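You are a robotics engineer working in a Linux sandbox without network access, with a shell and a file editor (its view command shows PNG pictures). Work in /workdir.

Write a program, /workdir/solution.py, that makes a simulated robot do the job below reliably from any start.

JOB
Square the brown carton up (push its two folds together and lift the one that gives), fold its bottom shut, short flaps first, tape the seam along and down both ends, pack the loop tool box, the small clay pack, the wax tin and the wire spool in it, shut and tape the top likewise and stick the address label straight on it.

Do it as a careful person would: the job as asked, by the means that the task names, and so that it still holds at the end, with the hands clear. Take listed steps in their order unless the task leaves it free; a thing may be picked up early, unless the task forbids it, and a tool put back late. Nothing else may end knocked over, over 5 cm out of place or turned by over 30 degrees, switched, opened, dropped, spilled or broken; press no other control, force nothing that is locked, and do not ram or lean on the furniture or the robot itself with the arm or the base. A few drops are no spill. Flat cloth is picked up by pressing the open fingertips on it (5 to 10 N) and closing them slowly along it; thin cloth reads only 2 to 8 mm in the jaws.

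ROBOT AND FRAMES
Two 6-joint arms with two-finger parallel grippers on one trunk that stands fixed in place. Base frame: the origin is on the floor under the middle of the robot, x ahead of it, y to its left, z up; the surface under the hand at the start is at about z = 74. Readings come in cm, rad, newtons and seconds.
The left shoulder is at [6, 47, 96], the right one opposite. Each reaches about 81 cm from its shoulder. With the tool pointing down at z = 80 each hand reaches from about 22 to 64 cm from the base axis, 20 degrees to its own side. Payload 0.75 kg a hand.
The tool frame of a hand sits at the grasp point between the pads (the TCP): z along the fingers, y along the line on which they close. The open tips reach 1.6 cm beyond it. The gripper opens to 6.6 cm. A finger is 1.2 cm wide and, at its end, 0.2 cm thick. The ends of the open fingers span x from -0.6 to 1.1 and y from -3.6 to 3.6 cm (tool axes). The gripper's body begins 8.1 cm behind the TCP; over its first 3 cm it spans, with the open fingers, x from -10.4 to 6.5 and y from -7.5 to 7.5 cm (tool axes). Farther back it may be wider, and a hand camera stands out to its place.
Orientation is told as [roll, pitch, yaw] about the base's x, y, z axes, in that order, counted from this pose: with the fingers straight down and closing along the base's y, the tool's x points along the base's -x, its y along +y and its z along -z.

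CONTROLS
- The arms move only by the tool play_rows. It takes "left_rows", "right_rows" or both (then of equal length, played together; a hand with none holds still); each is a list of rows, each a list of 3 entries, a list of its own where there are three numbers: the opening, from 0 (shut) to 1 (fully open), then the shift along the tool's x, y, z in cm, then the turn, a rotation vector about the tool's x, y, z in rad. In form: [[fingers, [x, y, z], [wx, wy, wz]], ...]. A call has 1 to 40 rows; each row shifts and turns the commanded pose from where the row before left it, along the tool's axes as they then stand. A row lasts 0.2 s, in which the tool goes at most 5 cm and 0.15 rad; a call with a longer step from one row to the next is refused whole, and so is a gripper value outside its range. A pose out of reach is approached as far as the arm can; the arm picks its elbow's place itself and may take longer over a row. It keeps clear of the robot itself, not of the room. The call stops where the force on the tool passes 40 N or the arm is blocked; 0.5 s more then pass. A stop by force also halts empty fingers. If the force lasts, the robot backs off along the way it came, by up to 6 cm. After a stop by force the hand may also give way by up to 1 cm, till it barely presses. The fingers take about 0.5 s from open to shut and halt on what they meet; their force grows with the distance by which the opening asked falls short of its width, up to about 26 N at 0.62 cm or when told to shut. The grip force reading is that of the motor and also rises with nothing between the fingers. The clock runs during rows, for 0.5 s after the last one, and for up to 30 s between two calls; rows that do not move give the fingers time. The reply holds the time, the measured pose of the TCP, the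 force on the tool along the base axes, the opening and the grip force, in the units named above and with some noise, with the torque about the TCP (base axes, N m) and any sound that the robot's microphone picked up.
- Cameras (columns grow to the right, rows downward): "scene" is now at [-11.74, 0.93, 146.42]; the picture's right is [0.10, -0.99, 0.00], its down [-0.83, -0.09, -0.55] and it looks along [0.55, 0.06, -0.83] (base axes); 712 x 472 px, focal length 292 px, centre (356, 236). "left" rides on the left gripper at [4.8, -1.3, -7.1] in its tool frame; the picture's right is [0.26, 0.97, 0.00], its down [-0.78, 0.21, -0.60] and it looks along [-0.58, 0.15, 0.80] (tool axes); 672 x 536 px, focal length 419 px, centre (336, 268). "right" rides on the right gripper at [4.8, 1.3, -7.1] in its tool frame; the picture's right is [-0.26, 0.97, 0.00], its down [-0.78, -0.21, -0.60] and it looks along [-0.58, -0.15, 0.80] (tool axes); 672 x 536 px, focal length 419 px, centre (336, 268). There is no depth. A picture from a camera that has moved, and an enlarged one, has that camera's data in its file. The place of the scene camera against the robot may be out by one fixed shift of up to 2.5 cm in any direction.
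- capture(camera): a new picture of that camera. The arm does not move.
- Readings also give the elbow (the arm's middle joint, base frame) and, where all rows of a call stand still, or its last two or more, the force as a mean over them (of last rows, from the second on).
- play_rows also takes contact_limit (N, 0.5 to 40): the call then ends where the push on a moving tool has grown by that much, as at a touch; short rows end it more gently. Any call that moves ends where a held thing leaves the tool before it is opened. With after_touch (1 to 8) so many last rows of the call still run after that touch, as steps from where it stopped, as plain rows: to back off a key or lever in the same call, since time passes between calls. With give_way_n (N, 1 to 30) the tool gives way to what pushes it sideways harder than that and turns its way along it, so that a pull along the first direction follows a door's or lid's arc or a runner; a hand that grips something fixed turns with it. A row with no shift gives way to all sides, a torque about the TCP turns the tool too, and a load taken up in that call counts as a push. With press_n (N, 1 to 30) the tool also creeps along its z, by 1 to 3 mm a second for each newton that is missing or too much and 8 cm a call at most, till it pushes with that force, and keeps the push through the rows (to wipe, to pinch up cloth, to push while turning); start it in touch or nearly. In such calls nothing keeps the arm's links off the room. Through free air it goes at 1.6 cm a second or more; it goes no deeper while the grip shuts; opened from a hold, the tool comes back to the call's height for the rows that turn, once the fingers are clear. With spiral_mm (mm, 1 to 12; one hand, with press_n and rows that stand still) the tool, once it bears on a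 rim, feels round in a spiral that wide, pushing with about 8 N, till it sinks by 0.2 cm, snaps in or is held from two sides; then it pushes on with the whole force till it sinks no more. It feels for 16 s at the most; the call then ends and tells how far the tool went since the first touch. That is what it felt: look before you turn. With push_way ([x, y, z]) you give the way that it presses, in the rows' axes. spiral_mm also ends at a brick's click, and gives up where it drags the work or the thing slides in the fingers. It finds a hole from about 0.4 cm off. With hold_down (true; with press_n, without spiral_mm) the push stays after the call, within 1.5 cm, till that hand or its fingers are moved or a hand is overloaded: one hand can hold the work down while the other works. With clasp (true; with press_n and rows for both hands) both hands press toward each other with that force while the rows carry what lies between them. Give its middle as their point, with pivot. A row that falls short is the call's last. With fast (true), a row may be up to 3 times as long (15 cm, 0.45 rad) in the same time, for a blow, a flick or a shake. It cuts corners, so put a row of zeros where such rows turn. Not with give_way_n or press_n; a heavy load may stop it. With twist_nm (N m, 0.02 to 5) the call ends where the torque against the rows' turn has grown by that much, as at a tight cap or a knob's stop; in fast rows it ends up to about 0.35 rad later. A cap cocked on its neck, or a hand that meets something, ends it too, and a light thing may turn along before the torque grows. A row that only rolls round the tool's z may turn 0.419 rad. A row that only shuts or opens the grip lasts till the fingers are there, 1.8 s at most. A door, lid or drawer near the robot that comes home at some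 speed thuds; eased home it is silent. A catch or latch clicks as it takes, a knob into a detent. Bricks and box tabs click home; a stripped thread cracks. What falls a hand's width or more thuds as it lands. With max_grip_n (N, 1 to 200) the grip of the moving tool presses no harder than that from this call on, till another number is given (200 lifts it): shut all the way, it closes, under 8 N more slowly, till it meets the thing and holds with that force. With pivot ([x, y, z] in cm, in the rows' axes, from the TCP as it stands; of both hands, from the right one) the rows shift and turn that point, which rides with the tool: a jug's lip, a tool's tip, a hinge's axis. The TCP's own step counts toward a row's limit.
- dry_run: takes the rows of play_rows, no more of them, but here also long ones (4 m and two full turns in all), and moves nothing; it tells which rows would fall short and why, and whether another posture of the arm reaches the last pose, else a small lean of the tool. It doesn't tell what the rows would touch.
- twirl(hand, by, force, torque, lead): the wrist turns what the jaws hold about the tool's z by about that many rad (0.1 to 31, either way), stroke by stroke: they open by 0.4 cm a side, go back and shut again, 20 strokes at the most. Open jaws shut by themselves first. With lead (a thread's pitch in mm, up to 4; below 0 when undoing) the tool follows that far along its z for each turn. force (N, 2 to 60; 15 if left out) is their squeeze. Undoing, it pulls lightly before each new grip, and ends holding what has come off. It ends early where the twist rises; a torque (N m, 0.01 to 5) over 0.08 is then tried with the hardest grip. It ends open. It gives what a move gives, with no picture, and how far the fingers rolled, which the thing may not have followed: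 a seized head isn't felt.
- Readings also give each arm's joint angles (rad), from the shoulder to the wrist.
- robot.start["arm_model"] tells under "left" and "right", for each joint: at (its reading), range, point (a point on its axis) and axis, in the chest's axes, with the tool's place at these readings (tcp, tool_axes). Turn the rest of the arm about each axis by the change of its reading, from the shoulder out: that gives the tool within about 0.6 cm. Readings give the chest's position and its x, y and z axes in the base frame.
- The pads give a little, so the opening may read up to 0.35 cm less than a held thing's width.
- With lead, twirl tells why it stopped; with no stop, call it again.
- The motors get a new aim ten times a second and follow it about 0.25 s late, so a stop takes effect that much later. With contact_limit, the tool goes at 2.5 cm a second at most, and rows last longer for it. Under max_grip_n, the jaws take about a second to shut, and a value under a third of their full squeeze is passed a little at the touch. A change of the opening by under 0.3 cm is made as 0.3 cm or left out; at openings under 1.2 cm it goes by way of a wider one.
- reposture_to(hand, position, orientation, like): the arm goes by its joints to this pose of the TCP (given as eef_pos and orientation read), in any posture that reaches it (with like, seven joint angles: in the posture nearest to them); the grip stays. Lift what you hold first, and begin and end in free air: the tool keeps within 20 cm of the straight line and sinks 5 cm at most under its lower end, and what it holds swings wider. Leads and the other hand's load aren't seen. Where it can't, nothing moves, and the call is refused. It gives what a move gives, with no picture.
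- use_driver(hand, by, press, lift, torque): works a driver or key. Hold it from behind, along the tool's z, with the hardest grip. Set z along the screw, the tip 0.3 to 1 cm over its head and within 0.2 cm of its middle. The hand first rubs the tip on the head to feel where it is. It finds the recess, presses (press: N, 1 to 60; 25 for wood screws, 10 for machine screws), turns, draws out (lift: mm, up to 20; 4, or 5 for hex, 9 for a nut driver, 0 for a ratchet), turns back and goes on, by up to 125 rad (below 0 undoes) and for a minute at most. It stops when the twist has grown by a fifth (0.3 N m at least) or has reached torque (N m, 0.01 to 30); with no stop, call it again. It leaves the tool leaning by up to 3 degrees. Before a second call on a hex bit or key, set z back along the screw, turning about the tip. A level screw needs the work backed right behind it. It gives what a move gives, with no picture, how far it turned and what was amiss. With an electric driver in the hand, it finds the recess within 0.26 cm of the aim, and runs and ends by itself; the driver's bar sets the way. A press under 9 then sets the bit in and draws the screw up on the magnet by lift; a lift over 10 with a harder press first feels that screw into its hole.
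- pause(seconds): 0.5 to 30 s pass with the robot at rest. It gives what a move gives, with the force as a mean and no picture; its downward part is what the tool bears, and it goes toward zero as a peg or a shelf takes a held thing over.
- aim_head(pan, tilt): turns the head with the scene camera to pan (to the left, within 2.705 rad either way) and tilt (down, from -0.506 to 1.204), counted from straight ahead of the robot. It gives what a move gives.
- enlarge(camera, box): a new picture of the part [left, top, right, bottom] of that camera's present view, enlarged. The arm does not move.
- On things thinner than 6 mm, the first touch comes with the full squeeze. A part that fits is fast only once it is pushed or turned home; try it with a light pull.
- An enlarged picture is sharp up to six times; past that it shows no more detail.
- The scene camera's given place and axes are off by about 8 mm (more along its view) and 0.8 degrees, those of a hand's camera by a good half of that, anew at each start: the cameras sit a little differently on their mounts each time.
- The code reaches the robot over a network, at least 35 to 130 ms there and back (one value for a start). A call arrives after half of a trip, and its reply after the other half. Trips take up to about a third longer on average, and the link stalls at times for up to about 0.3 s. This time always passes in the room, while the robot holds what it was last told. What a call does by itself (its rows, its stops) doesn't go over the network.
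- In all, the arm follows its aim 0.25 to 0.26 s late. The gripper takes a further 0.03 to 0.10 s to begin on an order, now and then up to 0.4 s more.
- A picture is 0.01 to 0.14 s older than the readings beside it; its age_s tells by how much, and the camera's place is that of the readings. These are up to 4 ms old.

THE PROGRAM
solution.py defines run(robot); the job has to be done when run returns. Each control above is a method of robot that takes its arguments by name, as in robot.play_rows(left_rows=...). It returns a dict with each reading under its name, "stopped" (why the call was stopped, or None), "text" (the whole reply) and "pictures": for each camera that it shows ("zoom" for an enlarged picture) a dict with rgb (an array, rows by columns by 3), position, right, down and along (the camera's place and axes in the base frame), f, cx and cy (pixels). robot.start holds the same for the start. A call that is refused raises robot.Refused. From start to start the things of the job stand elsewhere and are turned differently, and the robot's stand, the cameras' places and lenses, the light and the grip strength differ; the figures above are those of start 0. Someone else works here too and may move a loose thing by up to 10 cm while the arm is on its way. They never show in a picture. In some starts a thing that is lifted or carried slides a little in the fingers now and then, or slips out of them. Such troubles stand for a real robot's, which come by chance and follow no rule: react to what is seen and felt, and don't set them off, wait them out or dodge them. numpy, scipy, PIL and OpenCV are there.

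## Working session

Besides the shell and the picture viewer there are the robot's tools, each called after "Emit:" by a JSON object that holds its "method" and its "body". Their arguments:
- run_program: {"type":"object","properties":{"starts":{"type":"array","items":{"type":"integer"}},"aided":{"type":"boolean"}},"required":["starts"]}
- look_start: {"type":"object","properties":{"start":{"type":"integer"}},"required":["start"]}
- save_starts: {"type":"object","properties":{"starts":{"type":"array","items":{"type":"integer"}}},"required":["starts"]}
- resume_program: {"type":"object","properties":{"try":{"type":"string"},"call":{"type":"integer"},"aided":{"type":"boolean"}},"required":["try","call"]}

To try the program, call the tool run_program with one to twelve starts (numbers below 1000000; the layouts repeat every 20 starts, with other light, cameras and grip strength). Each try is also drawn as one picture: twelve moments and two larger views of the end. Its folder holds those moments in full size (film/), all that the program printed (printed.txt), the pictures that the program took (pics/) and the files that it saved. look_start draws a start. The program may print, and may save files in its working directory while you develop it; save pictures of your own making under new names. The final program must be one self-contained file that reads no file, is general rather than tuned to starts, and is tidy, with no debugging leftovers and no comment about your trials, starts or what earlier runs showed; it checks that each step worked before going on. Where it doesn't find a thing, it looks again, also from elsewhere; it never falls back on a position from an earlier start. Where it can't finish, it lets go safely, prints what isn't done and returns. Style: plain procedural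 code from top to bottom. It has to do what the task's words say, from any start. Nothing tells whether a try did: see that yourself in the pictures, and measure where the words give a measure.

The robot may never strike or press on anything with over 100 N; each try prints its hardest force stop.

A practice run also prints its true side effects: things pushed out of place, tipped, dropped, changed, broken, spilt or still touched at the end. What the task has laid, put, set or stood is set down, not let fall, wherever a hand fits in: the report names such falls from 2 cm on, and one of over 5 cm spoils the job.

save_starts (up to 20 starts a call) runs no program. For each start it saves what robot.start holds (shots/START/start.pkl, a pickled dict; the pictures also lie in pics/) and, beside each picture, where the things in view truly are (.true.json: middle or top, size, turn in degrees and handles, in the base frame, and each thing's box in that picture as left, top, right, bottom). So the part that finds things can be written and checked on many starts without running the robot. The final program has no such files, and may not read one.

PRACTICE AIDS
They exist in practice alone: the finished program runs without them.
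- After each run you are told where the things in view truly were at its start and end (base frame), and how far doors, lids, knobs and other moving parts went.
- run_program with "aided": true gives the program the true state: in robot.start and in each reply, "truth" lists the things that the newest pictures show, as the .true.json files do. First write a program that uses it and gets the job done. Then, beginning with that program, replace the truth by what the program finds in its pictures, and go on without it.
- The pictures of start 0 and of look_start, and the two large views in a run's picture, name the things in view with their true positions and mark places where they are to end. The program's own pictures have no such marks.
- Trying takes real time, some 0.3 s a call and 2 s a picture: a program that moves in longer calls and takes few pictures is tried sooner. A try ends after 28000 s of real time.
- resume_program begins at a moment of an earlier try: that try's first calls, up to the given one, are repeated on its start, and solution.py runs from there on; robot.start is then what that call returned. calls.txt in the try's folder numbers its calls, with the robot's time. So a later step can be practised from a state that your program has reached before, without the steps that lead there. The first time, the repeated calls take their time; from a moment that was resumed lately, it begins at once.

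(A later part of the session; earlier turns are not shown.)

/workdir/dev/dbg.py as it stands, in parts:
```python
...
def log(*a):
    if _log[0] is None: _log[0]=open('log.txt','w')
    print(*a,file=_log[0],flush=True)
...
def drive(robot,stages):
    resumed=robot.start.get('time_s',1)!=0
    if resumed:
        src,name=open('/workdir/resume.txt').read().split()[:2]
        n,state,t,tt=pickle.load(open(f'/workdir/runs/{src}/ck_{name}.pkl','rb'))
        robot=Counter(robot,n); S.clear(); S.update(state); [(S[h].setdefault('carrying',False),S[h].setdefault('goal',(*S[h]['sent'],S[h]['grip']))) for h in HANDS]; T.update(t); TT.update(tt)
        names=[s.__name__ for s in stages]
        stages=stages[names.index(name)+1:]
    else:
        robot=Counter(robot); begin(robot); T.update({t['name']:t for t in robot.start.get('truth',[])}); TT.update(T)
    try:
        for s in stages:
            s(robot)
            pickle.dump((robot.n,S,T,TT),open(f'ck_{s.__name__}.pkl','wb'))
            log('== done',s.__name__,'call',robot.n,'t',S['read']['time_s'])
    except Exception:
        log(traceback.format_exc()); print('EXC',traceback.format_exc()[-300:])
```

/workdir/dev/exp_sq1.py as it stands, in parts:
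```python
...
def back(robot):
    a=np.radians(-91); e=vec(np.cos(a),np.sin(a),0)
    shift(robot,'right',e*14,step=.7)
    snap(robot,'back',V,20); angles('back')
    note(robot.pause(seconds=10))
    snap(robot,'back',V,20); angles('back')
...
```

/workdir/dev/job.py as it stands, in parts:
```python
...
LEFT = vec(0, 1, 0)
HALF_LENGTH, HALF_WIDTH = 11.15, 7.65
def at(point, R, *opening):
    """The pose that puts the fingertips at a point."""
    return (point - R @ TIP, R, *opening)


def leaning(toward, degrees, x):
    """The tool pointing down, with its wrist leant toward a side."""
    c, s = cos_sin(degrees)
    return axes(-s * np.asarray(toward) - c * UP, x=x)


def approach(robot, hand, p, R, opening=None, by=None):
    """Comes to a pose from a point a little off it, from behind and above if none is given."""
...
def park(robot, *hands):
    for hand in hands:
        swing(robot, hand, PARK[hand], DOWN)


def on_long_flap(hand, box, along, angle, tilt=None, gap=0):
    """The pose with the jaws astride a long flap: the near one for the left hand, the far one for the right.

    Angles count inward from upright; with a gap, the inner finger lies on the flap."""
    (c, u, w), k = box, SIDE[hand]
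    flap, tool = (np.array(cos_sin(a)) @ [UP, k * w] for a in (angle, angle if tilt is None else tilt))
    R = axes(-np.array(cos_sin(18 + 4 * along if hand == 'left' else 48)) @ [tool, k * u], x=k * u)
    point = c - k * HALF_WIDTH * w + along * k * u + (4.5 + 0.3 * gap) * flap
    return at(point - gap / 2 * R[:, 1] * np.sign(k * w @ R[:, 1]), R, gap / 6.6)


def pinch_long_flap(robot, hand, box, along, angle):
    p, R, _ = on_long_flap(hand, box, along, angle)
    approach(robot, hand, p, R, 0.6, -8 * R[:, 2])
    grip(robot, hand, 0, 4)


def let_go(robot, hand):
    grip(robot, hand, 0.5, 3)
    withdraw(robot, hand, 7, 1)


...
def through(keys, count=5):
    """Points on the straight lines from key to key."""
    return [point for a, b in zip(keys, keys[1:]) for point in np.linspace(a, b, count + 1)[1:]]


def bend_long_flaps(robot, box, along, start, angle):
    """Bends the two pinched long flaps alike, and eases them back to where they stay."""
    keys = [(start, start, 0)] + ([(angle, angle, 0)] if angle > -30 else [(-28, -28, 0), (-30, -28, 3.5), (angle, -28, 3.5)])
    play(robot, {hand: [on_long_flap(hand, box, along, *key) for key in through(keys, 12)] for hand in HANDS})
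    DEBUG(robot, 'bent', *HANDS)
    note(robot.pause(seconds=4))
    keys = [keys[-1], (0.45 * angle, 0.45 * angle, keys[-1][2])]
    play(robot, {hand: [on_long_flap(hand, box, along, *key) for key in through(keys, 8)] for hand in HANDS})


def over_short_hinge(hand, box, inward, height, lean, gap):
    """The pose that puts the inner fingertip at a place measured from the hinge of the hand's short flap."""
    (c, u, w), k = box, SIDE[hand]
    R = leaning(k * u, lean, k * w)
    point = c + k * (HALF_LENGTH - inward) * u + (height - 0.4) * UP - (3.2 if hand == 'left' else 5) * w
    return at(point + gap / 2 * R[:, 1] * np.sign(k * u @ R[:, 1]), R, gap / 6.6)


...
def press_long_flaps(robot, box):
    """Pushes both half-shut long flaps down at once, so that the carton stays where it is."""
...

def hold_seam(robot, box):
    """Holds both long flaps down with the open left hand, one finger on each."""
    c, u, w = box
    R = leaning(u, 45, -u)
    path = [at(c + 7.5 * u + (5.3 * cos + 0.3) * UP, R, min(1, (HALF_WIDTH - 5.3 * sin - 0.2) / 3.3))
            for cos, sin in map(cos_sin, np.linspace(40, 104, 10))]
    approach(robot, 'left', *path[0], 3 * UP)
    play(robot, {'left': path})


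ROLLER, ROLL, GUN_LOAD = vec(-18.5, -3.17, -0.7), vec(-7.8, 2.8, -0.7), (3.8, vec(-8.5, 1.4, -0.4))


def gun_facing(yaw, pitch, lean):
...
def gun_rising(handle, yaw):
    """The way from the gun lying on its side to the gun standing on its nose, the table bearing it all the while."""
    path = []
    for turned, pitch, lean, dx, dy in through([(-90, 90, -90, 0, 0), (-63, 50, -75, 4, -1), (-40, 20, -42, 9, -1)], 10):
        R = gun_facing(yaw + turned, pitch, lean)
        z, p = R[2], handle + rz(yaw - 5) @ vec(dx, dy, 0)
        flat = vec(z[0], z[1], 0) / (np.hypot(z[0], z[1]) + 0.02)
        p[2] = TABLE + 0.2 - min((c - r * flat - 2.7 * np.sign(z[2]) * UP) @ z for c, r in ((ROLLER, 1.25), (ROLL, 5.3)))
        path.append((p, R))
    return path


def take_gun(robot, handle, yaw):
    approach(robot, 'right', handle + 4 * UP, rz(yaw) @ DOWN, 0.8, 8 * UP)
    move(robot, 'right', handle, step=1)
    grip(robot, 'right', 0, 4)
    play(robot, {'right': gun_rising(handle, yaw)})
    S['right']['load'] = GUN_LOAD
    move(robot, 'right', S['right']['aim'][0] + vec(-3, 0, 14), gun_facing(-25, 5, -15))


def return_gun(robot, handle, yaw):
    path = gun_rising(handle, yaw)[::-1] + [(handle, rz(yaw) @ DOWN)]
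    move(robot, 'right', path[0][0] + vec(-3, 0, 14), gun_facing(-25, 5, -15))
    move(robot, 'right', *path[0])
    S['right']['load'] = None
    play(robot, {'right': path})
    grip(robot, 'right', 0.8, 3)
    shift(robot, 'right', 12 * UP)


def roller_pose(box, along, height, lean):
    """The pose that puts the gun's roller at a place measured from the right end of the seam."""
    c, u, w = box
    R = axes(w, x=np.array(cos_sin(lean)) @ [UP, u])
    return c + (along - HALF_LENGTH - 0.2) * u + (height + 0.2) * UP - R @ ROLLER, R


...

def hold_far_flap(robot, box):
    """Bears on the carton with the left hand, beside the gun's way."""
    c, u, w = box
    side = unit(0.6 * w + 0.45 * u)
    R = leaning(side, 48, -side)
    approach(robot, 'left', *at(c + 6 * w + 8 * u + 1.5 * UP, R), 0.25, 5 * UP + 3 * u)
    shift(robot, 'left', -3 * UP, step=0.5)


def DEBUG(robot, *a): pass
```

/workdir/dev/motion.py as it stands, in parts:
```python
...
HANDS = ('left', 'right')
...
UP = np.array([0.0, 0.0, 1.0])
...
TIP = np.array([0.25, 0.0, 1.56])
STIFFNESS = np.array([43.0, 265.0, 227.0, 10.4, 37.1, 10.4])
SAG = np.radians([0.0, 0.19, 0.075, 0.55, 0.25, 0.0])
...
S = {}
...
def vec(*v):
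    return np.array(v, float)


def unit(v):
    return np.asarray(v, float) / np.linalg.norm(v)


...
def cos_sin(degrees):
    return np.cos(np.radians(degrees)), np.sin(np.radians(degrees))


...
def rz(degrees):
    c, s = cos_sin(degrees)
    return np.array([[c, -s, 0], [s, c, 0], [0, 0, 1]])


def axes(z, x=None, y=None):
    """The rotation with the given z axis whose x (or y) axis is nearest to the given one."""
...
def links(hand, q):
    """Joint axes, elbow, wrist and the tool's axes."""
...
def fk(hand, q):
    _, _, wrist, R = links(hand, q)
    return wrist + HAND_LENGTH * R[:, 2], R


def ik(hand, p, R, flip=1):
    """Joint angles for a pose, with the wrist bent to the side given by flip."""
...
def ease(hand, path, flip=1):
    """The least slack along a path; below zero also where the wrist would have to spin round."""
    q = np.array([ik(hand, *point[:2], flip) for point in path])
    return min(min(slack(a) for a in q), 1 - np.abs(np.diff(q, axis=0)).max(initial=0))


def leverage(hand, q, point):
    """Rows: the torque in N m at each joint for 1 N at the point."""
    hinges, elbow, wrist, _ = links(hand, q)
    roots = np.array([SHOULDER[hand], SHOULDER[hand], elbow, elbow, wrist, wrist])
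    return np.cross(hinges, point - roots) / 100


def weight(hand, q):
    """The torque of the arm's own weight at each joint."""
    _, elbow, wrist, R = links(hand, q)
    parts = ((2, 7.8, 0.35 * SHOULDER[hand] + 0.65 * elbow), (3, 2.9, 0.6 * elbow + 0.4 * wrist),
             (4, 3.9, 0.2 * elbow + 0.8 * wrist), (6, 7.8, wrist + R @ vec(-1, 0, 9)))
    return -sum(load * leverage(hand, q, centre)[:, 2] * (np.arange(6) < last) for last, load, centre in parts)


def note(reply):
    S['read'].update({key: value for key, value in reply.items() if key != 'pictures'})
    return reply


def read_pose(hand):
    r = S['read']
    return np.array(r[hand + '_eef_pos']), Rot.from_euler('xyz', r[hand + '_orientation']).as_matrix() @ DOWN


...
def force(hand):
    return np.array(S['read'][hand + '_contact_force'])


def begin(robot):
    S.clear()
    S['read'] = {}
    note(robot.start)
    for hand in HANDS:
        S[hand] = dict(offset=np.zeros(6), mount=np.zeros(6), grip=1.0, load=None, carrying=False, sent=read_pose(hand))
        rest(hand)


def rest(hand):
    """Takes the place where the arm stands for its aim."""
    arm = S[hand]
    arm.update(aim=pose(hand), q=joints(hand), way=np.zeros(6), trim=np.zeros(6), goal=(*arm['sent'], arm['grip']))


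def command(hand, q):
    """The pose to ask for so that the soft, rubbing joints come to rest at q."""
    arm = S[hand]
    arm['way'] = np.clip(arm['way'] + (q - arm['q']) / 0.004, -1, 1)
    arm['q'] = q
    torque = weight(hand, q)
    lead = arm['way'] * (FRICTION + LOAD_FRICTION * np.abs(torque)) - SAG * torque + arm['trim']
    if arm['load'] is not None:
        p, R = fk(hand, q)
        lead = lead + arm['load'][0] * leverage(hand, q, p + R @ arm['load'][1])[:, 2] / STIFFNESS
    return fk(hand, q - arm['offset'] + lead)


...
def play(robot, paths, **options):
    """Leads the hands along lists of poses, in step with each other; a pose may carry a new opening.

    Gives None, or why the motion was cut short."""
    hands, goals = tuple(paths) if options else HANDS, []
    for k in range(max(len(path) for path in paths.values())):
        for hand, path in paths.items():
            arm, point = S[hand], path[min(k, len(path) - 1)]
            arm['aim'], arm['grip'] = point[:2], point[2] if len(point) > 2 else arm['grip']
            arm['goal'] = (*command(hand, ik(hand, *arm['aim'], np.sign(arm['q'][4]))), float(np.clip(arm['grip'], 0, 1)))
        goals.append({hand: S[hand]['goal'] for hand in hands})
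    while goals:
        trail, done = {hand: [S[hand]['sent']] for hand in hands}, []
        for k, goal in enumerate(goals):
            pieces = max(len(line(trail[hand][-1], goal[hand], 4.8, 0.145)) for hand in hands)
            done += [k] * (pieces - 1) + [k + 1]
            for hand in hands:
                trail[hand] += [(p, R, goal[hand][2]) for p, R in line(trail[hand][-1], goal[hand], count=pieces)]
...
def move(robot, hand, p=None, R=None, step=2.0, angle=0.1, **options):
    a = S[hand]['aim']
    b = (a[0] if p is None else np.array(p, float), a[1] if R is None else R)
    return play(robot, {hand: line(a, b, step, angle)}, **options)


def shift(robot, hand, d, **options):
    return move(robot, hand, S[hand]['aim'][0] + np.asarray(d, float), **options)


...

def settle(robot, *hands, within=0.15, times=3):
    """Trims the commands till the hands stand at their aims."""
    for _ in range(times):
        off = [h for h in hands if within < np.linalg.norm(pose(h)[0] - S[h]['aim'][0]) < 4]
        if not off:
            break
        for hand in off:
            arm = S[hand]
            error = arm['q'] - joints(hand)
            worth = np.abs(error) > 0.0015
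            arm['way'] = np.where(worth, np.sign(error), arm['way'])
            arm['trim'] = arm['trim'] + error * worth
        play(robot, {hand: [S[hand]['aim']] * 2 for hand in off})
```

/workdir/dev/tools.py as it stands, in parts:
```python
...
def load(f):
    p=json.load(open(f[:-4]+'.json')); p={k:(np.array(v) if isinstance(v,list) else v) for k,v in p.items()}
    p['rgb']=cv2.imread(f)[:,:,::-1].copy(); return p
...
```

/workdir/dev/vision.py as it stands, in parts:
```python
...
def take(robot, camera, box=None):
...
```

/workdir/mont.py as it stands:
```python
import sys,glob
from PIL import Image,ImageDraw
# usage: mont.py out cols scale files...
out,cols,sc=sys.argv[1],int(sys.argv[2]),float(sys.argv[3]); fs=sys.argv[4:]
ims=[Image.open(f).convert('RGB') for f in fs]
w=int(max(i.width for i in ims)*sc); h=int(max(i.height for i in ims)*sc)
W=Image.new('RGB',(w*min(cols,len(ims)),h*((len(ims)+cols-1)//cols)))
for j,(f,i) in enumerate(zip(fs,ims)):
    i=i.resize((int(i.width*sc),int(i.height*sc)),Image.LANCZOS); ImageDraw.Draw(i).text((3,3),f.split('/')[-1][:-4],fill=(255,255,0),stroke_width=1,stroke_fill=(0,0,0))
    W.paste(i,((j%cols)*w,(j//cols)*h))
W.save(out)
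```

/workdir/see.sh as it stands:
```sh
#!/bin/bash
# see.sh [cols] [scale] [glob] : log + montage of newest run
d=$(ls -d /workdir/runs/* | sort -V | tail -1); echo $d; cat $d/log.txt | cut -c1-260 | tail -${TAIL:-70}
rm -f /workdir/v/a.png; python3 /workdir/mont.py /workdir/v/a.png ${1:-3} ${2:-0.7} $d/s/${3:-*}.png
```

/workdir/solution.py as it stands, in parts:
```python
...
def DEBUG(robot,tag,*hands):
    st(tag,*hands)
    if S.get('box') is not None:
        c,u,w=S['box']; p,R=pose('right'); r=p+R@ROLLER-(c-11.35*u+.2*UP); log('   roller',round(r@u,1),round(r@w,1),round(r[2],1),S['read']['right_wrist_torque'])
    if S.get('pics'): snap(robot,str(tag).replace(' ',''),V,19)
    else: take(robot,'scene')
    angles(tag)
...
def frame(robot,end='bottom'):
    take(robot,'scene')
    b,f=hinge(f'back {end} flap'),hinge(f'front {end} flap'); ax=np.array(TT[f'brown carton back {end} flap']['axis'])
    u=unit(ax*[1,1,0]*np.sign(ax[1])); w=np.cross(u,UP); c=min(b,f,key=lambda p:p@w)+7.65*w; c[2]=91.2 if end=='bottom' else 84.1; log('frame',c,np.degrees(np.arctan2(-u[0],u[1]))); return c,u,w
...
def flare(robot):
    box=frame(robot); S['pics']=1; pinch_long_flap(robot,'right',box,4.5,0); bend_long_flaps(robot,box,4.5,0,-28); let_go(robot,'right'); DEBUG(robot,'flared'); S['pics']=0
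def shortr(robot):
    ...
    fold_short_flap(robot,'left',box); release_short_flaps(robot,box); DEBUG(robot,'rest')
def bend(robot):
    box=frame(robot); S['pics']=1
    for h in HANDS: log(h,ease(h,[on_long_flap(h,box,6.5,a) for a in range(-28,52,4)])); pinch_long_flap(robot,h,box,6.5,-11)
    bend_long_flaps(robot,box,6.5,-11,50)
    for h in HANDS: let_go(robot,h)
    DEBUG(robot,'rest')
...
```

View /workdir/v/a.png

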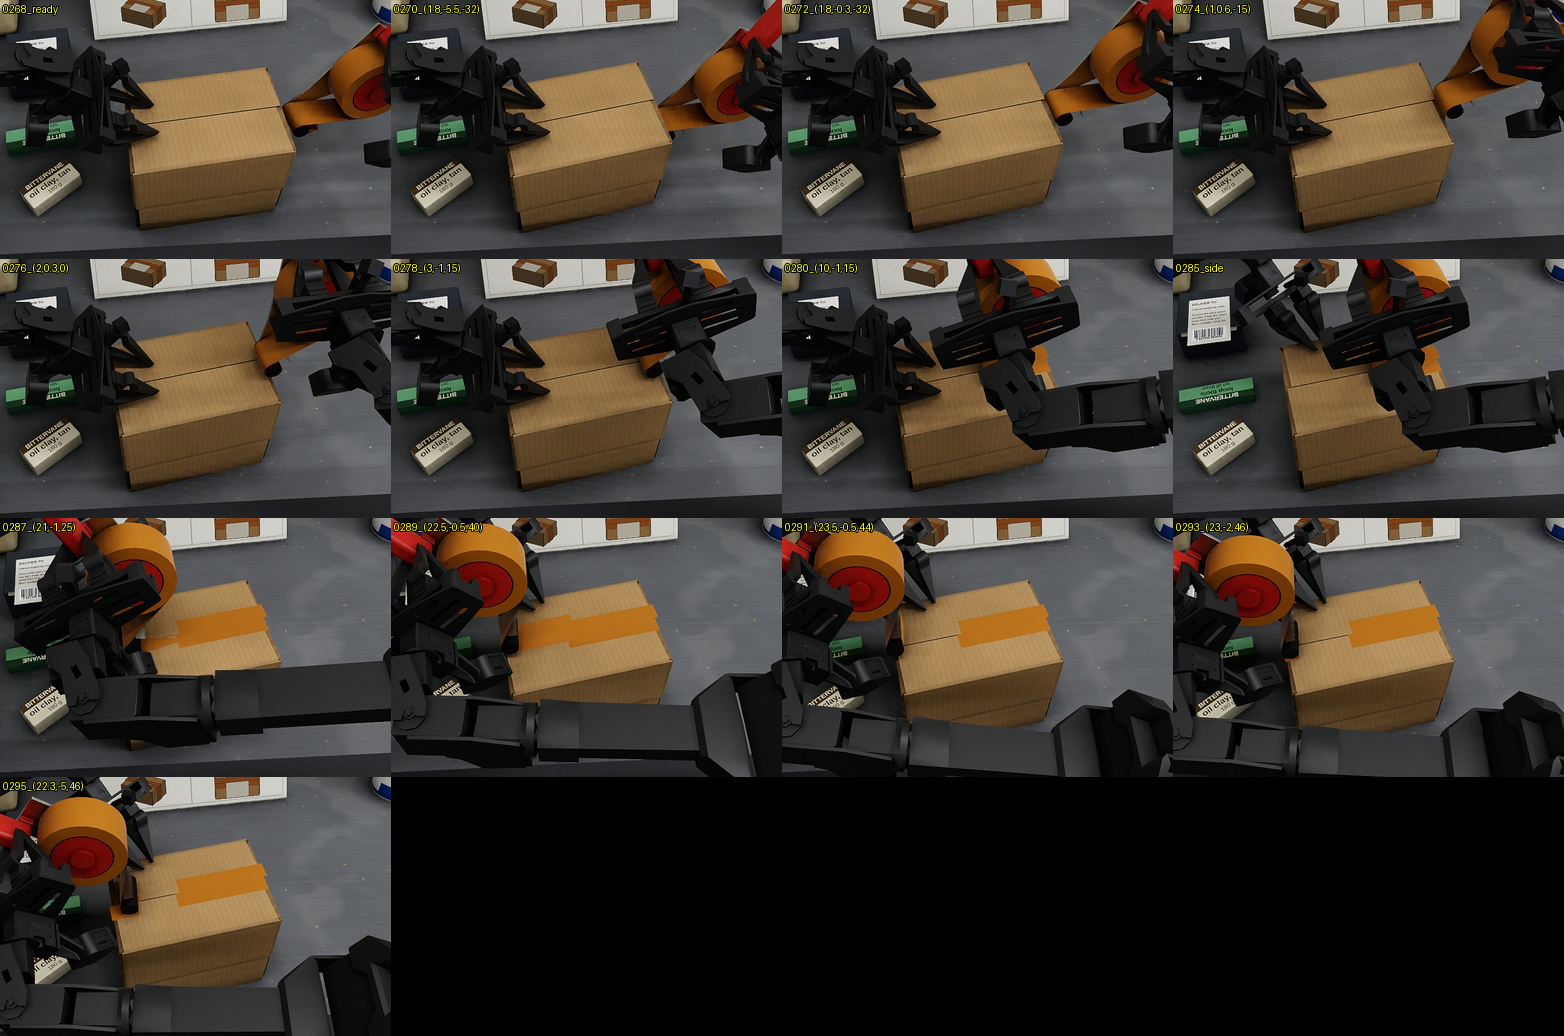

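```bash
cd /workdir && python3 - <<'E'
import re
s=open('dev/motion.py').read()
s=s.replace("grip=1.0, load=None, carrying=False, sent=read_pose(hand))","grip=1.0, load=None, contact=TIP, carrying=False,\n                       sent=read_pose(hand))")
s=s.replace("way=np.zeros(6), trim=np.zeros(6), goal=","way=np.zeros(6), trim=np.zeros(6), push=np.zeros(3),\n               goal=")
s=s.replace('''    """The pose to ask for so that the soft, rubbing joints come to rest at q."""''','''    """The pose to ask for so that the soft, rubbing joints come to rest at q, bearing their load and pushing as wanted."""''')
s=s.replace('''    if arm['load'] is not None:
        p, R = fk(hand, q)
        lead =''','''    p, R = fk(hand, q)
    lead = lead + leverage(hand, q, p + R @ arm['contact']) @ arm['push'] / STIFFNESS
    if arm['load'] is not None:
        lead =''')
s=s.replace("a pose may carry a new opening.","a pose may carry an opening and a push.")
s=s.replace('''            arm['aim'], arm['grip'] = point[:2], point[2] if len(point) > 2 else arm['grip']
''','''            arm.update(zip(('aim', 'grip', 'push'), (point[:2], *point[2:])))
''')
s=s.replace('''def settle(''','''def pushing(hand, push, rows=6):
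    """The path on which a hand stays where it is and its push changes to the given force."""
    arm = S[hand]
    return [(*arm['aim'], arm['grip'], f) for f in np.linspace(arm['push'], push, rows + 1)[1:]]


def press(robot, hand, push, rows=6):
    return play(robot, {hand: pushing(hand, push, rows)})


def settle(''')
open('dev/motion.py','w').write(s)
s=open('dev/dbg.py').read()
s=s.replace("(S[h].setdefault('carrying',False),","(S[h].setdefault('carrying',False),S[h].setdefault('contact',TIP),S[h].setdefault('push',np.zeros(3)),")
open('dev/dbg.py','w').write(s)

s=open('dev/job.py').read()
s=s.replace("@ [tool, k * u], x=k * u)","@ [tool, k * u], x=u)")
a=s.index('def bend_long_flaps'); b=s.index('def over_short_hinge')
s=s[:a]+'''def between(box, goal, t):
    u = unit(box[1] + t * (goal[1] - box[1]))
    return box[0] + t * (goal[0] - box[0]), u, np.cross(u, UP)


def bend_long_flaps(robot, box, goal, along, start, angle):
    """Bends the two pinched long flaps alike, taking the carton to its goal meanwhile, and eases them back."""
    keys = [(start, start, 0)] + ([(angle, angle, 0)] if angle > -30 else [(-28, -28, 0), (-30, -28, 3.5), (angle, -28, 3.5)])
    play(robot, {hand: [on_long_flap(hand, between(box, goal, min(1, k / 10)), along, *key)
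                        for k, key in enumerate(through(keys, 12))] for hand in HANDS})
    DEBUG(robot, 'bent', *HANDS)
    note(robot.pause(seconds=4))
    keys = [keys[-1], (0.45 * angle, 0.45 * angle, keys[-1][2])]
    play(robot, {hand: [on_long_flap(hand, goal, along, *key) for key in through(keys, 8)] for hand in HANDS})


'''+s[b:]
a=s.index('def hold_seam'); b=s.index('ROLLER, ROLL, GUN')
s=s[:a]+'''def hold_seam(robot, box):
    """Holds both long flaps down with the open left hand, one finger on each."""
    c, u, w = box
    R = leaning(u, 45, -u)
    path = [at(c + 6 * u + (5.3 * cos + 0.6) * UP, R, min(1, (HALF_WIDTH - 5.3 * sin - 0.2) / 3.3))
            for cos, sin in map(cos_sin, np.linspace(40, 90, 10))]
    approach(robot, 'left', *path[0], 3 * UP)
    play(robot, {'left': [(*point, -k * 0.8 * UP) for k, point in enumerate(path)]})
    press(robot, 'left', -HOLD * UP)


HOLD, ROLLING = 18, 6
'''+s[b:]
s=s.replace("vec(-18.5, -3.17, -0.7), vec(-7.8","vec(-17.8, -3.17, -0.7), vec(-7.8").replace("((ROLLER, 1.25), (ROLL, 5.3))","((ROLLER, 1.9), (ROLL, 5.3))")
s=s.replace("S['right']['load'] = GUN_LOAD","S['right'].update(load=GUN_LOAD, contact=ROLLER)").replace("S['right']['load'] = None","S['right'].update(load=None, contact=TIP)")
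a=s.index('def roller_pose'); b=s.index('def hold_far_flap')
s=s[:a]+'''def roller_pose(box, along, height, lean, facing=0, push=0):
    """The pose that puts the gun's roller on a place of the seam, measured from its right end.

    Facing tells the surface there: -90 on the right wall, 0 on top and 90 on the left wall."""
    c, u, w = box
    R, normal = axes(w, x=np.array(cos_sin(lean)) @ [UP, u]), np.array(cos_sin(facing)) @ [UP, u]
    return c + (along - SEAM / 2) * u + (height + 0.2) * UP + 1.25 * normal - R @ ROLLER, R, 0, -push * normal


def roll(robot, box, keys, held):
    """Rolls the gun from key to key, while the left hand bears down and takes up the gun's push."""
    for a, b in zip(keys, keys[1:]):
        steps = np.abs(np.subtract(b, a)) / vec(0.5, 0.5, 3, 12, 1.5)
        path = [roller_pose(box, *key) for key in through([a, b], int(np.ceil(steps.max())))]
        play(robot, {'right': path, 'left': [(*S['left']['aim'], S['left']['grip'], -held * UP - point[3] * vec(1, 1, 0)) for point in path]})
        DEBUG(robot, b, 'right', 'left')


SEAM = 22.7


'''+s[b:]
s=s.replace('''    approach(robot, 'left', *at(c + 6 * w + 8 * u + 1.5 * UP, R), 0.25, 5 * UP + 3 * u)
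    shift(robot, 'left', -3 * UP, step=0.5)''','''    approach(robot, 'left', *at(c + 6 * w + 8 * u + 1.5 * UP, R), 0.25, 5 * UP + 3 * u)
    shift(robot, 'left', -0.9 * UP, step=0.5)
    press(robot, 'left', -HOLD * UP)''')
open('dev/job.py','w').write(s)

s=open('solution.py').read()
s=s.replace("r=p+R@ROLLER-(c-11.35*u+.2*UP); log('   roller',round(r@u,1),round(r@w,1),round(r[2],1),S['read']['right_wrist_torque'])","r=p+R@ROLLER-(c-11.35*u+.2*UP); log('   roller',round(r@u,1),round(r@w,1),round(r[2],1),S['read']['right_wrist_torque'],TT['brown carton']['tilt'],TT['brown carton']['centre'])")
a=s.index('def bend(robot)')
s=s[:a]+'''def station(z): u=rz(11)@LEFT; return vec(33.5,-9.5,z),u,np.cross(u,UP)
def bend(robot):
    box=frame(robot); S['pics']=0
    for h in HANDS: log(h,ease(h,[on_long_flap(h,box,6.5,a) for a in range(-28,52,4)])); pinch_long_flap(robot,h,box,6.5,-11)
    bend_long_flaps(robot,box,station(box[0][2]),6.5,-11,50)
    for h in HANDS: let_go(robot,h)
    DEBUG(robot,'rest')
def longs(robot):
    take(robot,'scene'); assert min(TT[f'brown carton {k} bottom flap']['now'] for k in ('left','right'))>80
    press_long_flaps(robot,frame(robot)); park(robot,'right'); hold_seam(robot,frame(robot)); DEBUG(robot,'held','left')
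def gun(robot):
    assert min(TT[f'brown carton {k} bottom flap']['now'] for k in ('front','back'))>85
    take_gun(robot,vec(40.8,-45.15,76.3),5); box=S['box']=frame(robot); S['pics']=1
    move(robot,'right',*roller_pose(box,-2,-5.5,-32,-90)[:2]); settle(robot,'right'); DEBUG(robot,'ready','right'); log(S['right']['trim'])
F=6
def tape1(robot):
    roll(robot,S['box'],[(-2,-5.5,-32,-90,0),(0,-5.5,-32,-90,0),(0,-5.5,-32,-90,F),(0,0,-32,-90,F),(0,0,-15,0,F),(3,0,10,0,F),(9,0,15,0,F)],HOLD)
def side(robot):
    box=S['box']; press(robot,'left',0*UP); shift(robot,'left',4*UP+5*box[1]); hold_far_flap(robot,box); DEBUG(robot,'side','left')
def tape2(robot):
    roll(robot,S['box'],[(9,0,15,0,F),(18,0,25,0,F),(SEAM,0,38,0,F),(SEAM,0,44,90,F),(SEAM,-5,46,90,F)],HOLD)
def run(robot): drive(robot,[stand,place,flare,shortr,shortl,bend,longs,gun,tape1,side,tape2])
'''
s=s.replace("bend_long_flaps(robot,box,4.5,0,-28)","bend_long_flaps(robot,box,box,4.5,0,-28)")
open('solution.py','w').write(s)
E
echo "062_start6 shortl" > resume.txt
```

```text
(no output)
```

Emit:
{"method": "resume_program", "body": {"try": "062_start6", "call": 200, "aided": true}}

```text
start 6: the program ran to its end; ended at 435 s after 88 calls; force stops 1, the hardest at 44 N; side effects: kit carton back bottom is still touched; kit gun is still touched; kit gun does not stay where it was left; picture: runs/064_start6/film.png
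truly, at the start (base frame, cm): brown carton middle [43.0, -10.7, 74.2], turned -80.0 degrees; loop tool box middle [42.2, 18.3, 75.2], turned 100.0 degrees; brown carton inside top [38.9, -11.4, 81.8], turned -80.0 degrees; small clay pack middle [31.9, 14.1, 75.6], turned -54.0 degrees; wax tin middle [39.5, 36.2, 75.3], turned -137.0 degrees; wire spool middle [30.4, 30.6, 75.7], turned 36.0 degrees; address label middle [55.0, 20.1, 81.5], turned -83.0 degrees; brown carton left bottom flap middle [34.3, -8.7, 74.8], turned to 0.0 degrees (shut 90.0, open 0.0); lid middle [41.0, 47.5, 84.6], turned -90.0 degrees; brown carton front bottom flap middle [34.5, -12.2, 74.2], turned to 0.0 degrees (shut 90.0, open 0.0); brown carton left wall middle [42.4, -7.2, 74.8], turned to 2.0 degrees (shut 90.0, open 0.0); brown carton left top flap middle [50.5, -5.8, 74.8], turned to 0.0 degrees (shut 90.0, open 0.0); brown carton front top flap middle [51.5, -9.2, 74.2], turned to 0.0 degrees (shut 90.0, open 0.0); shellac tub middle [41.0, 47.5, 79.4], turned -90.0 degrees; brown carton back bottom flap middle [37.1, -27.0, 75.1], turned to 0.0 degrees (shut 90.0, open 0.0); brown carton back wall middle [45.6, -25.5, 75.1], turned to 178.0 degrees (shut 90.0, open 0.0)
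truly, at the end (base frame, cm): brown carton middle [32.9, -9.3, 91.0], turned -65.0 degrees; loop tool box middle [42.2, 18.4, 75.2], turned 100.0 degrees; brown carton inside top [40.4, -5.3, 93.1], turned -65.0 degrees; small clay pack middle [32.0, 16.1, 75.6], turned -51.0 degrees; wax tin middle [39.5, 36.2, 75.3], turned -137.0 degrees; wire spool middle [30.4, 30.6, 75.7], turned 36.0 degrees; address label middle [55.0, 20.1, 81.5], turned -83.0 degrees; red tape gun middle [34.7, 7.1, 104.0], turned -46.0 degrees; brown carton left bottom flap middle [37.2, 0.8, 91.1], turned to 104.1 degrees (shut 90.0, open 0.0); brown carton left wall middle [35.2, 3.2, 87.1], turned to 87.4 degrees (shut 90.0, open 0.0); brown carton back bottom flap middle [44.2, -4.3, 92.8], turned to 90.5 degrees (shut 90.0, open 0.0); brown carton back wall middle [46.9, -4.2, 87.3], turned to 92.6 degrees (shut 90.0, open 0.0); brown carton front bottom flap middle [37.1, -6.6, 94.6], turned to 90.7 degrees (shut 90.0, open 0.0); brown carton left top flap middle [34.0, 0.8, 79.3], turned to 2.8 degrees (shut 90.0, open 0.0); brown carton right bottom flap middle [43.8, -12.2, 94.2], turned to 96.8 degrees (shut 90.0, open 0.0); brown carton right wall middle [44.6, -16.7, 91.2], turned to 87.4 degrees (shut 90.0, open 0.0)
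truly, parts that move: brown carton left bottom flap turns from 90 (shut) to 0 (open) degrees: 0 at the start, 0 to 109 on the way, 104.1 at the end; brown carton front bottom flap turns from 90 (shut) to 0 (open) degrees: 0 at the start, -11.9 to 90.8 on the way, 90.7 at the end; brown carton left wall turns from 90 (shut) to 0 (open) degrees: 2 at the start, 2 to 89.2 on the way, 87.4 at the end; brown carton left top flap turns from 90 (shut) to 0 (open) degrees: 0 at the start, 0 to 2.8 on the way, 2.8 at the end; brown carton front top flap turns from 90 (shut) to 0 (open) degrees: 0 at the start, 0 to 5.2 on the way, 4.6 at the end; brown carton back bottom flap turns from 90 (shut) to 0 (open) degrees: 0 at the start, -11.2 to 90.5 on the way, 90.5 at the end; brown carton back wall turns from 90 (shut) to 0 (open) degrees: 178 at the start, 90.8 to 178 on the way, 92.6 at the end; brown carton right bottom flap turns from 90 (shut) to 0 (open) degrees: 109.4 at the start, 96.8 to 109.4 on the way, 96.8 at the end
```

```bash
cd /workdir && TAIL=120 ./see.sh 4 0.5 | cut -c1-125
```

```text
/workdir/runs/064_start6
frame [34.03 -7.86 91.2 ] 13.897176315015358
left 0.19554310034650194
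right 0.37311615283967514
bent l tip [27.9 -4.4 94.7] e [-0.2 -0.5  0.6] er [-2. -1. -1.] F [-7.  6. -0.] w 0.26 q [ 0.8  0.5  1.6  1.3  1.1 -0.9]
bent r tip [ 39.1 -15.2  94.1] e [ 0.3 -0.1  0. ] er [ 1.  1. -1.] F [6. 2. 1.] w 0.26 q [ 0.5  0.1  2.3  2.   0.6 -0.2]
bent bb=48 fb=46 lb=100 rb=97 lt=0 rt=0 bw=91 lw=89 rw=89 ([32.6, -10.3, 90.8], -81.0)
rest l tip [ 27.4   0.7 101.1] e [-0.  -0.1  0.1] er [-1.  0. -1.] F [ 2. -4. -0.] w 3.33 q [ 0.9  0.2  1.7  0.9  0.8 -0.8]
rest r tip [ 39.8 -20.3 100.3] e [ 0.  -0.1 -0.4] er [0. 1. 0.] F [ 3.  1. -2.] w 3.33 q [0.3 0.  2.  1.  1.  1. ]
rest bb=22 fb=23 lb=100 rb=97 lt=0 rt=0 bw=92 lw=88 rw=88 ([32.7, -10.3, 90.6], -80.0)
== done bend call 220 t 327.7
frame [ 33.64 -10.01  91.2 ] 9.743641287037162
45 l tip [38.6 -9.  95.8] e [0.7 0.3 0.4] er [-1.  0.  1.] F [ 9. -7.  1.] w 0.0 q [0.9 0.6 1.1 0.7 0.8 0.6]
45 r tip [ 29.1 -10.5  95.7] e [-0.2  0.2  0.2] er [0. 0. 0.] F [-7. -3.  2.] w 0.0 q [ 0.7 -0.   2.1  1.   0.7  0.1]
45 bb=37 fb=42 lb=100 rb=97 bt=1 ft=1 bw=92 lw=88 rw=88 ([32.7, -10.3, 90.6], -80.0)
70 l tip [37.1 -9.2 94.4] e [0.6 0.4 1.1] er [-2. -0.  1.] F [ 6. -4.  4.] w 0.0 q [0.9 0.6 1.2 0.7 0.7 0.5]
70 r tip [ 30.5 -10.2  93.9] e [-0.3  0.3  0.5] er [1. 0. 0.] F [-8. -2.  5.] w 0.0 q [ 0.7  0.1  2.1  1.   0.7 -0. ]
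70 bb=59 fb=67 lb=100 rb=97 bt=2 ft=1 bw=92 lw=88 rw=88 ([32.7, -10.3, 90.6], -80.0)
104 l tip [36.2 -9.6 91.6] e [0.2 0.  1.3] er [-1. -0.  1.] F [2. 0. 8.] w 0.0 q [0.9 0.6 1.3 0.8 0.7 0.5]
104 r tip [ 31.4 -10.2  91.5] e [0.1 0.2 1.3] er [ 2. -1. -1.] F [-2. -1. 15.] w 0.0 q [ 0.7  0.1  2.1  1.2  0.6 -0.2]
104 bb=90 fb=91 lb=100 rb=97 bt=2 ft=1 bw=92 lw=88 rw=88 ([32.7, -10.4, 90.6], -80.0)
frame [ 33.64 -10.11  91.2 ] 9.743641287037162
held l tip [32.7 -3.7 91.7] e [ 0.1  0.4 -0. ] er [ 1. -1. -1.] F [ 3. -7. 28.] w 4.27 q [1.  0.4 1.7 0.7 0.4 2.1]
held bb=90 fb=91 lb=103 rb=97 bt=1 ft=2 lt=0 bw=92 lw=88 ([32.6, -10.3, 90.7], -80.0)
== done longs call 247 t 375.1
frame [33.44 -9.91 91.2 ] 9.743641287037162
ready r tip [ 40.2 -35.8  99.8] e [-0.   0.2  0.2] er [-0. -0.  0.] F [  0.  -1. -11.] w 2.18 q [ 0.5 -0.1  2.8 -2.8  1.2  0.
   roller -3.1 -0.0 -5.3 [-0.02, -0.04, -0.08] 90 [24.9, -11.5, 86.5]
ready bb=90 fb=91 lb=104 rb=97 bt=0 lt=0 bw=93 lw=87 ([32.5, -10.2, 90.7], -80.0)
[-0.01 -0.01  0.   -0.02 -0.03 -0.01]
== done gun call 260 t 396.1
(0, -5.5, -32, -90, 0) r tip [ 40.  -34.3 100. ] e [ 0.1 -0.3  0.5] er [-1. -1. -0.] F [-3. -7. -0.] w 2.19 q [ 0.6 -0.1  2.8
(0, -5.5, -32, -90, 0) l tip [32.6 -3.6 91.8] e [0.  0.5 0. ] er [ 1. -1. -1.] F [ 3. -7. 27.] w 4.28 q [1.  0.4 1.7 0.7 0.4 
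   roller -1.9 0.3 -5.3 [-0.5, 0.07, 0.12] 90 [24.9, -11.5, 86.5]
(0, -5.5, -32, -90, 0) bb=90 fb=91 lb=104 rb=97 bt=0 lt=0 bw=93 lw=87 ([32.5, -10.2, 90.7], -80.0)
(0, -5.5, -32, -90, 6) r tip [ 39.2 -31.6 100.2] e [-0.6  2.3  0.6] er [-0. -1.  5.] F [-2. -9. -2.] w 2.47 q [ 0.7 -0.1  2.8
(0, -5.5, -32, -90, 6) l tip [32.2 -3.9 91.8] e [-0.4  0.3  0. ] er [ 1. -1. -2.] F [ 2.  6. 25.] w 4.28 q [1.  0.4 1.7 0.7 0
   roller 0.9 -1.1 -5.0 [-1.14, 0.14, 0.06] 90 [24.5, -11.6, 86.4]
(0, -5.5, -32, -90, 6) bb=90 fb=91 lb=104 rb=97 lt=0 bw=93 lw=87 rw=87 ([32.1, -10.3, 90.6], -80.0)
  [265] TEXT ['heard: rip']
(0, 0, -32, -90, 6) r tip [ 39.1 -31.9 105.1] e [-0.7  2.   0.1] er [ 1. -0.  5.] F [  1.  -2. -11.] w 2.48 q [ 0.7 -0.4  2.7
(0, 0, -32, -90, 6) l tip [32.1 -3.9 91.8] e [-0.5  0.3 -0. ] er [ 1. -1. -2.] F [ 2.  7. 27.] w 4.28 q [1.  0.4 1.7 0.7 0.4 
   roller 1.0 -1.2 0.3 [-0.66, -0.29, -0.05] 90 [24.5, -11.6, 86.4]
(0, 0, -32, -90, 6) bb=90 fb=91 lb=104 rb=97 ft=5 lt=0 bw=93 lw=87 ([32.0, -10.3, 90.6], -80.0)
  [267] TEXT ['heard: rip']
(0, 0, -15, 0, 6) r tip [ 38.8 -28.3 108.7] e [-0.1 -0.  -0.5] er [-4.  0.  1.] F [-2. -5. -4.] w 2.23 q [ 0.9 -0.4  2.6 -2.1
(0, 0, -15, 0, 6) l tip [32.3 -3.8 91.7] e [-0.4  0.4 -0.1] er [ 1. -1. -2.] F [ 2. -6. 27.] w 4.28 q [1.  0.4 1.7 0.7 0.4 2.
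   roller -1.1 -0.6 0.3 [-0.16, 0.05, 0.14] 90 [24.6, -11.6, 86.4]
(0, 0, -15, 0, 6) bb=90 fb=91 lb=105 rb=97 ft=5 lt=0 bw=93 lw=87 ([32.1, -10.3, 90.6], -80.0)
  [269] TEXT ['heard: rip, rip']
(3, 0, 10, 0, 6) r tip [ 37.4 -18.5 110.9] e [ 0.3 -0.7 -0.1] er [-3.  0. -0.] F [ -1. -10.  -1.] w 2.31 q [ 1.2 -0.2  2.3 -1
(3, 0, 10, 0, 6) l tip [32.5 -3.7 91.8] e [-0.2  0.5  0. ] er [ 1. -1. -2.] F [ 2. -4. 25.] w 4.28 q [1.  0.4 1.7 0.7 0.4 2.1
   roller 1.4 -0.1 1.2 [-0.72, 0.01, 0.08] 90 [24.8, -11.5, 86.4]
(3, 0, 10, 0, 6) bb=90 fb=91 lb=106 rb=97 bt=-1 lt=0 bw=93 lw=87 ([32.3, -10.2, 90.7], -80.0)
  [271] TEXT ['heard: rip']
(9, 0, 15, 0, 6) r tip [ 36.  -10.5 111.2] e [ 0.3 -0.3  0.3] er [-0.  1.  0.] F [-0. -6.  1.] w 2.41 q [ 1.3  0.1  2.  -1.8 
(9, 0, 15, 0, 6) l tip [32.4 -3.6 91.7] e [-0.2  0.5 -0.1] er [ 1. -1. -2.] F [ 1. -6. 24.] w 4.3 q [1.  0.4 1.7 0.7 0.4 2.1]
   roller 8.6 0.0 1.5 [-0.2, 0.03, 0.17] 90 [24.8, -11.5, 86.4]
(9, 0, 15, 0, 6) bb=90 fb=91 lb=106 rb=97 bt=-1 lt=0 bw=93 lw=87 ([32.3, -10.2, 90.6], -80.0)
== done tape1 call 272 t 410.4
  [279] STOP stopped in row 6 (left hand): the force on the tool passed its limit at 44 N (the readings are from after the st
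  [279] TEXT ['heard: rip']
side l tip [38.6 -0.3 92. ] e [0. 0. 0.] er [0. 0. 0.] F [-3.  3. -0.] w 1.62 q [0.7 0.8 0.9 0.7 1.5 1.4]
   roller 8.8 0.3 1.8 [-0.08, 0.01, 0.01] 90 [25.3, -11.3, 86.4]
side bb=90 fb=91 lb=105 rb=97 bt=3 lt=0 bw=93 lw=87 ([32.9, -9.9, 90.6], -80.0)
== done side call 280 t 422.3
  [281] TEXT ['heard: rip']
(18, 0, 25, 0, 6) r tip [ 34.2   1.5 111.2] e [ 0.5 -0.2  0.9] er [1. 1. 0.] F [ 0. -7.  3.] w 2.26 q [ 1.4  0.4  1.5 -1.7  1
(18, 0, 25, 0, 6) l tip [40.5  1.9 91.4] e [ 1.8  2.1 -0.4] er [ 7. -9. -1.] F [ 0. -2. 19.] w 1.55 q [0.7 0.8 0.9 0.5 1.5 1.
   roller 17.9 0.3 2.1 [-0.29, 0.03, 0.2] 91 [26.7, -9.3, 87.3]
(18, 0, 25, 0, 6) bb=90 fb=91 lb=105 rb=97 bt=17 lt=0 bw=93 lw=87 ([34.4, -7.9, 91.3], -82.0)
  [283] TEXT ['heard: snap']
(22.7, 0, 38, 0, 6) r tip [ 33.1  10.  109.4] e [ 0.8 -0.1  0.6] er [2. 1. 1.] F [ -0. -10.  -1.] w 2.23 q [ 1.5  0.7  1.1 -1
(22.7, 0, 38, 0, 6) l tip [40.7  2.2 91.3] e [ 1.9  2.3 -0.4] er [ 7. -9. -1.] F [-0. -1. 20.] w 1.56 q [0.7 0.8 0.9 0.5 1.5 
   roller 22.9 0.5 1.5 [-0.17, -0.01, 0.13] 92 [26.8, -9.2, 87.4]
(22.7, 0, 38, 0, 6) bb=90 fb=91 lb=105 rb=97 bt=17 lt=0 bw=93 lw=87 ([34.5, -7.7, 91.4], -82.0)
(22.7, 0, 44, 90, 6) r tip [ 34.8  11.5 110. ] e [ 3.  -1.5  3.3] er [-5. -6. -3.] F [ -2. -12.  -4.] w 2.18 q [ 1.4  0.8  0.
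(22.7, 0, 44, 90, 6) l tip [43.2  5.4 90.8] e [ 4.4  5.5 -0.9] er [ 11. -11.  -0.] F [-4.  7. 18.] w 1.67 q [0.7 0.8 0.9 0.4 
   roller 20.5 3.3 4.4 [0.22, 0.08, 0.18] 103 [31.5, -8.8, 90.8]
(22.7, 0, 44, 90, 6) bb=90 fb=91 lb=104 rb=97 bt=12 lt=3 bw=93 lw=87 ([39.3, -5.3, 93.1], -69.0)
(22.7, -5, 46, 90, 6) r tip [ 34.6  12.2 105.7] e [ 2.9 -1.2  4.3] er [-7. -7. -3.] F [-1. -0.  4.] w 2.18 q [ 1.4  0.9  0.9 
(22.7, -5, 46, 90, 6) l tip [43.5  5.7 90.7] e [ 4.7  5.8 -1. ] er [ 12. -11.   0.] F [ 2.  3. 17.] w 1.72 q [0.7 0.8 0.9 0.4
   roller 20.4 3.5 0.8 [-0.32, -0.29, 0.1] 105 [32.9, -9.3, 91.0]
(22.7, -5, 46, 90, 6) bb=90 fb=91 lb=104 rb=97 bt=12 lt=3 bw=93 lw=87 ([40.4, -5.3, 93.1], -65.0)
== done tape2 call 288 t 434.8
```

View /workdir/v/a.png

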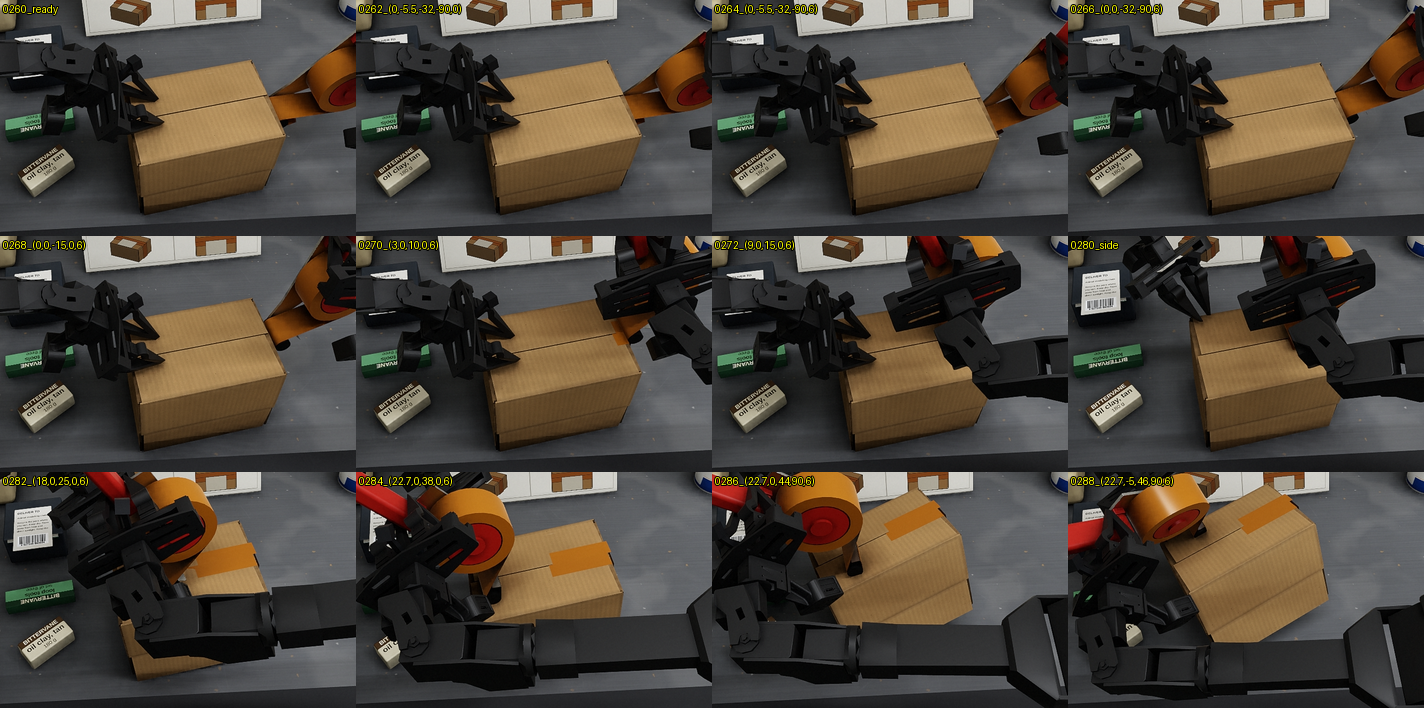

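```bash
cd /workdir && cat > dev/fitk.py <<'E'
import pickle,sys,glob
sys.path.insert(0,'dev')
from motion import *
import matplotlib; matplotlib.use('Agg'); import matplotlib.pyplot as plt
X=[];Y=[];H=[];W=[]
for f in sorted(glob.glob('runs/06*/rec.pkl')+glob.glob('runs/05*/rec.pkl')):
    for tag,h,sent,q,F,Tq,way in pickle.load(open(f,'rb')):
        qc=ik(h,*sent); e=qc-q
        if np.abs(e).max()>.4: continue
        p,R=fk(h,q); hinges=links(h,q)[0]
        tau=-(leverage(h,q,p)@F+hinges@Tq)
        X.append(e+SAG*weight(h,q)); Y.append(tau); H.append(h=='left'); W.append(way)
X,Y,H,W=map(np.array,(X,Y,H,W))
fig,ax=plt.subplots(2,3,figsize=(15,9))
for j in range(6):
    a=ax.flat[j]; a.scatter(X[:,j],Y[:,j],c=H,s=6,cmap='bwr'); k=np.polyfit(X[:,j],Y[:,j],1); a.set_title(f'j{j} k={k[0]:.1f} now {STIFFNESS[j]}'); x=np.array([X[:,j].min(),X[:,j].max()]); a.plot(x,x*STIFFNESS[j],'g'); a.grid()
plt.tight_layout(); plt.savefig('v/b.png',dpi=80)
E
python3 dev/fitk.py
```

```text
Traceback (most recent call last):
  File "/workdir/dev/fitk.py", line 4, in <module>
    import matplotlib; matplotlib.use('Agg'); import matplotlib.pyplot as plt
    ^^^^^^^^^^^^^^^^^
ModuleNotFoundError: No module named 'matplotlib'
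```

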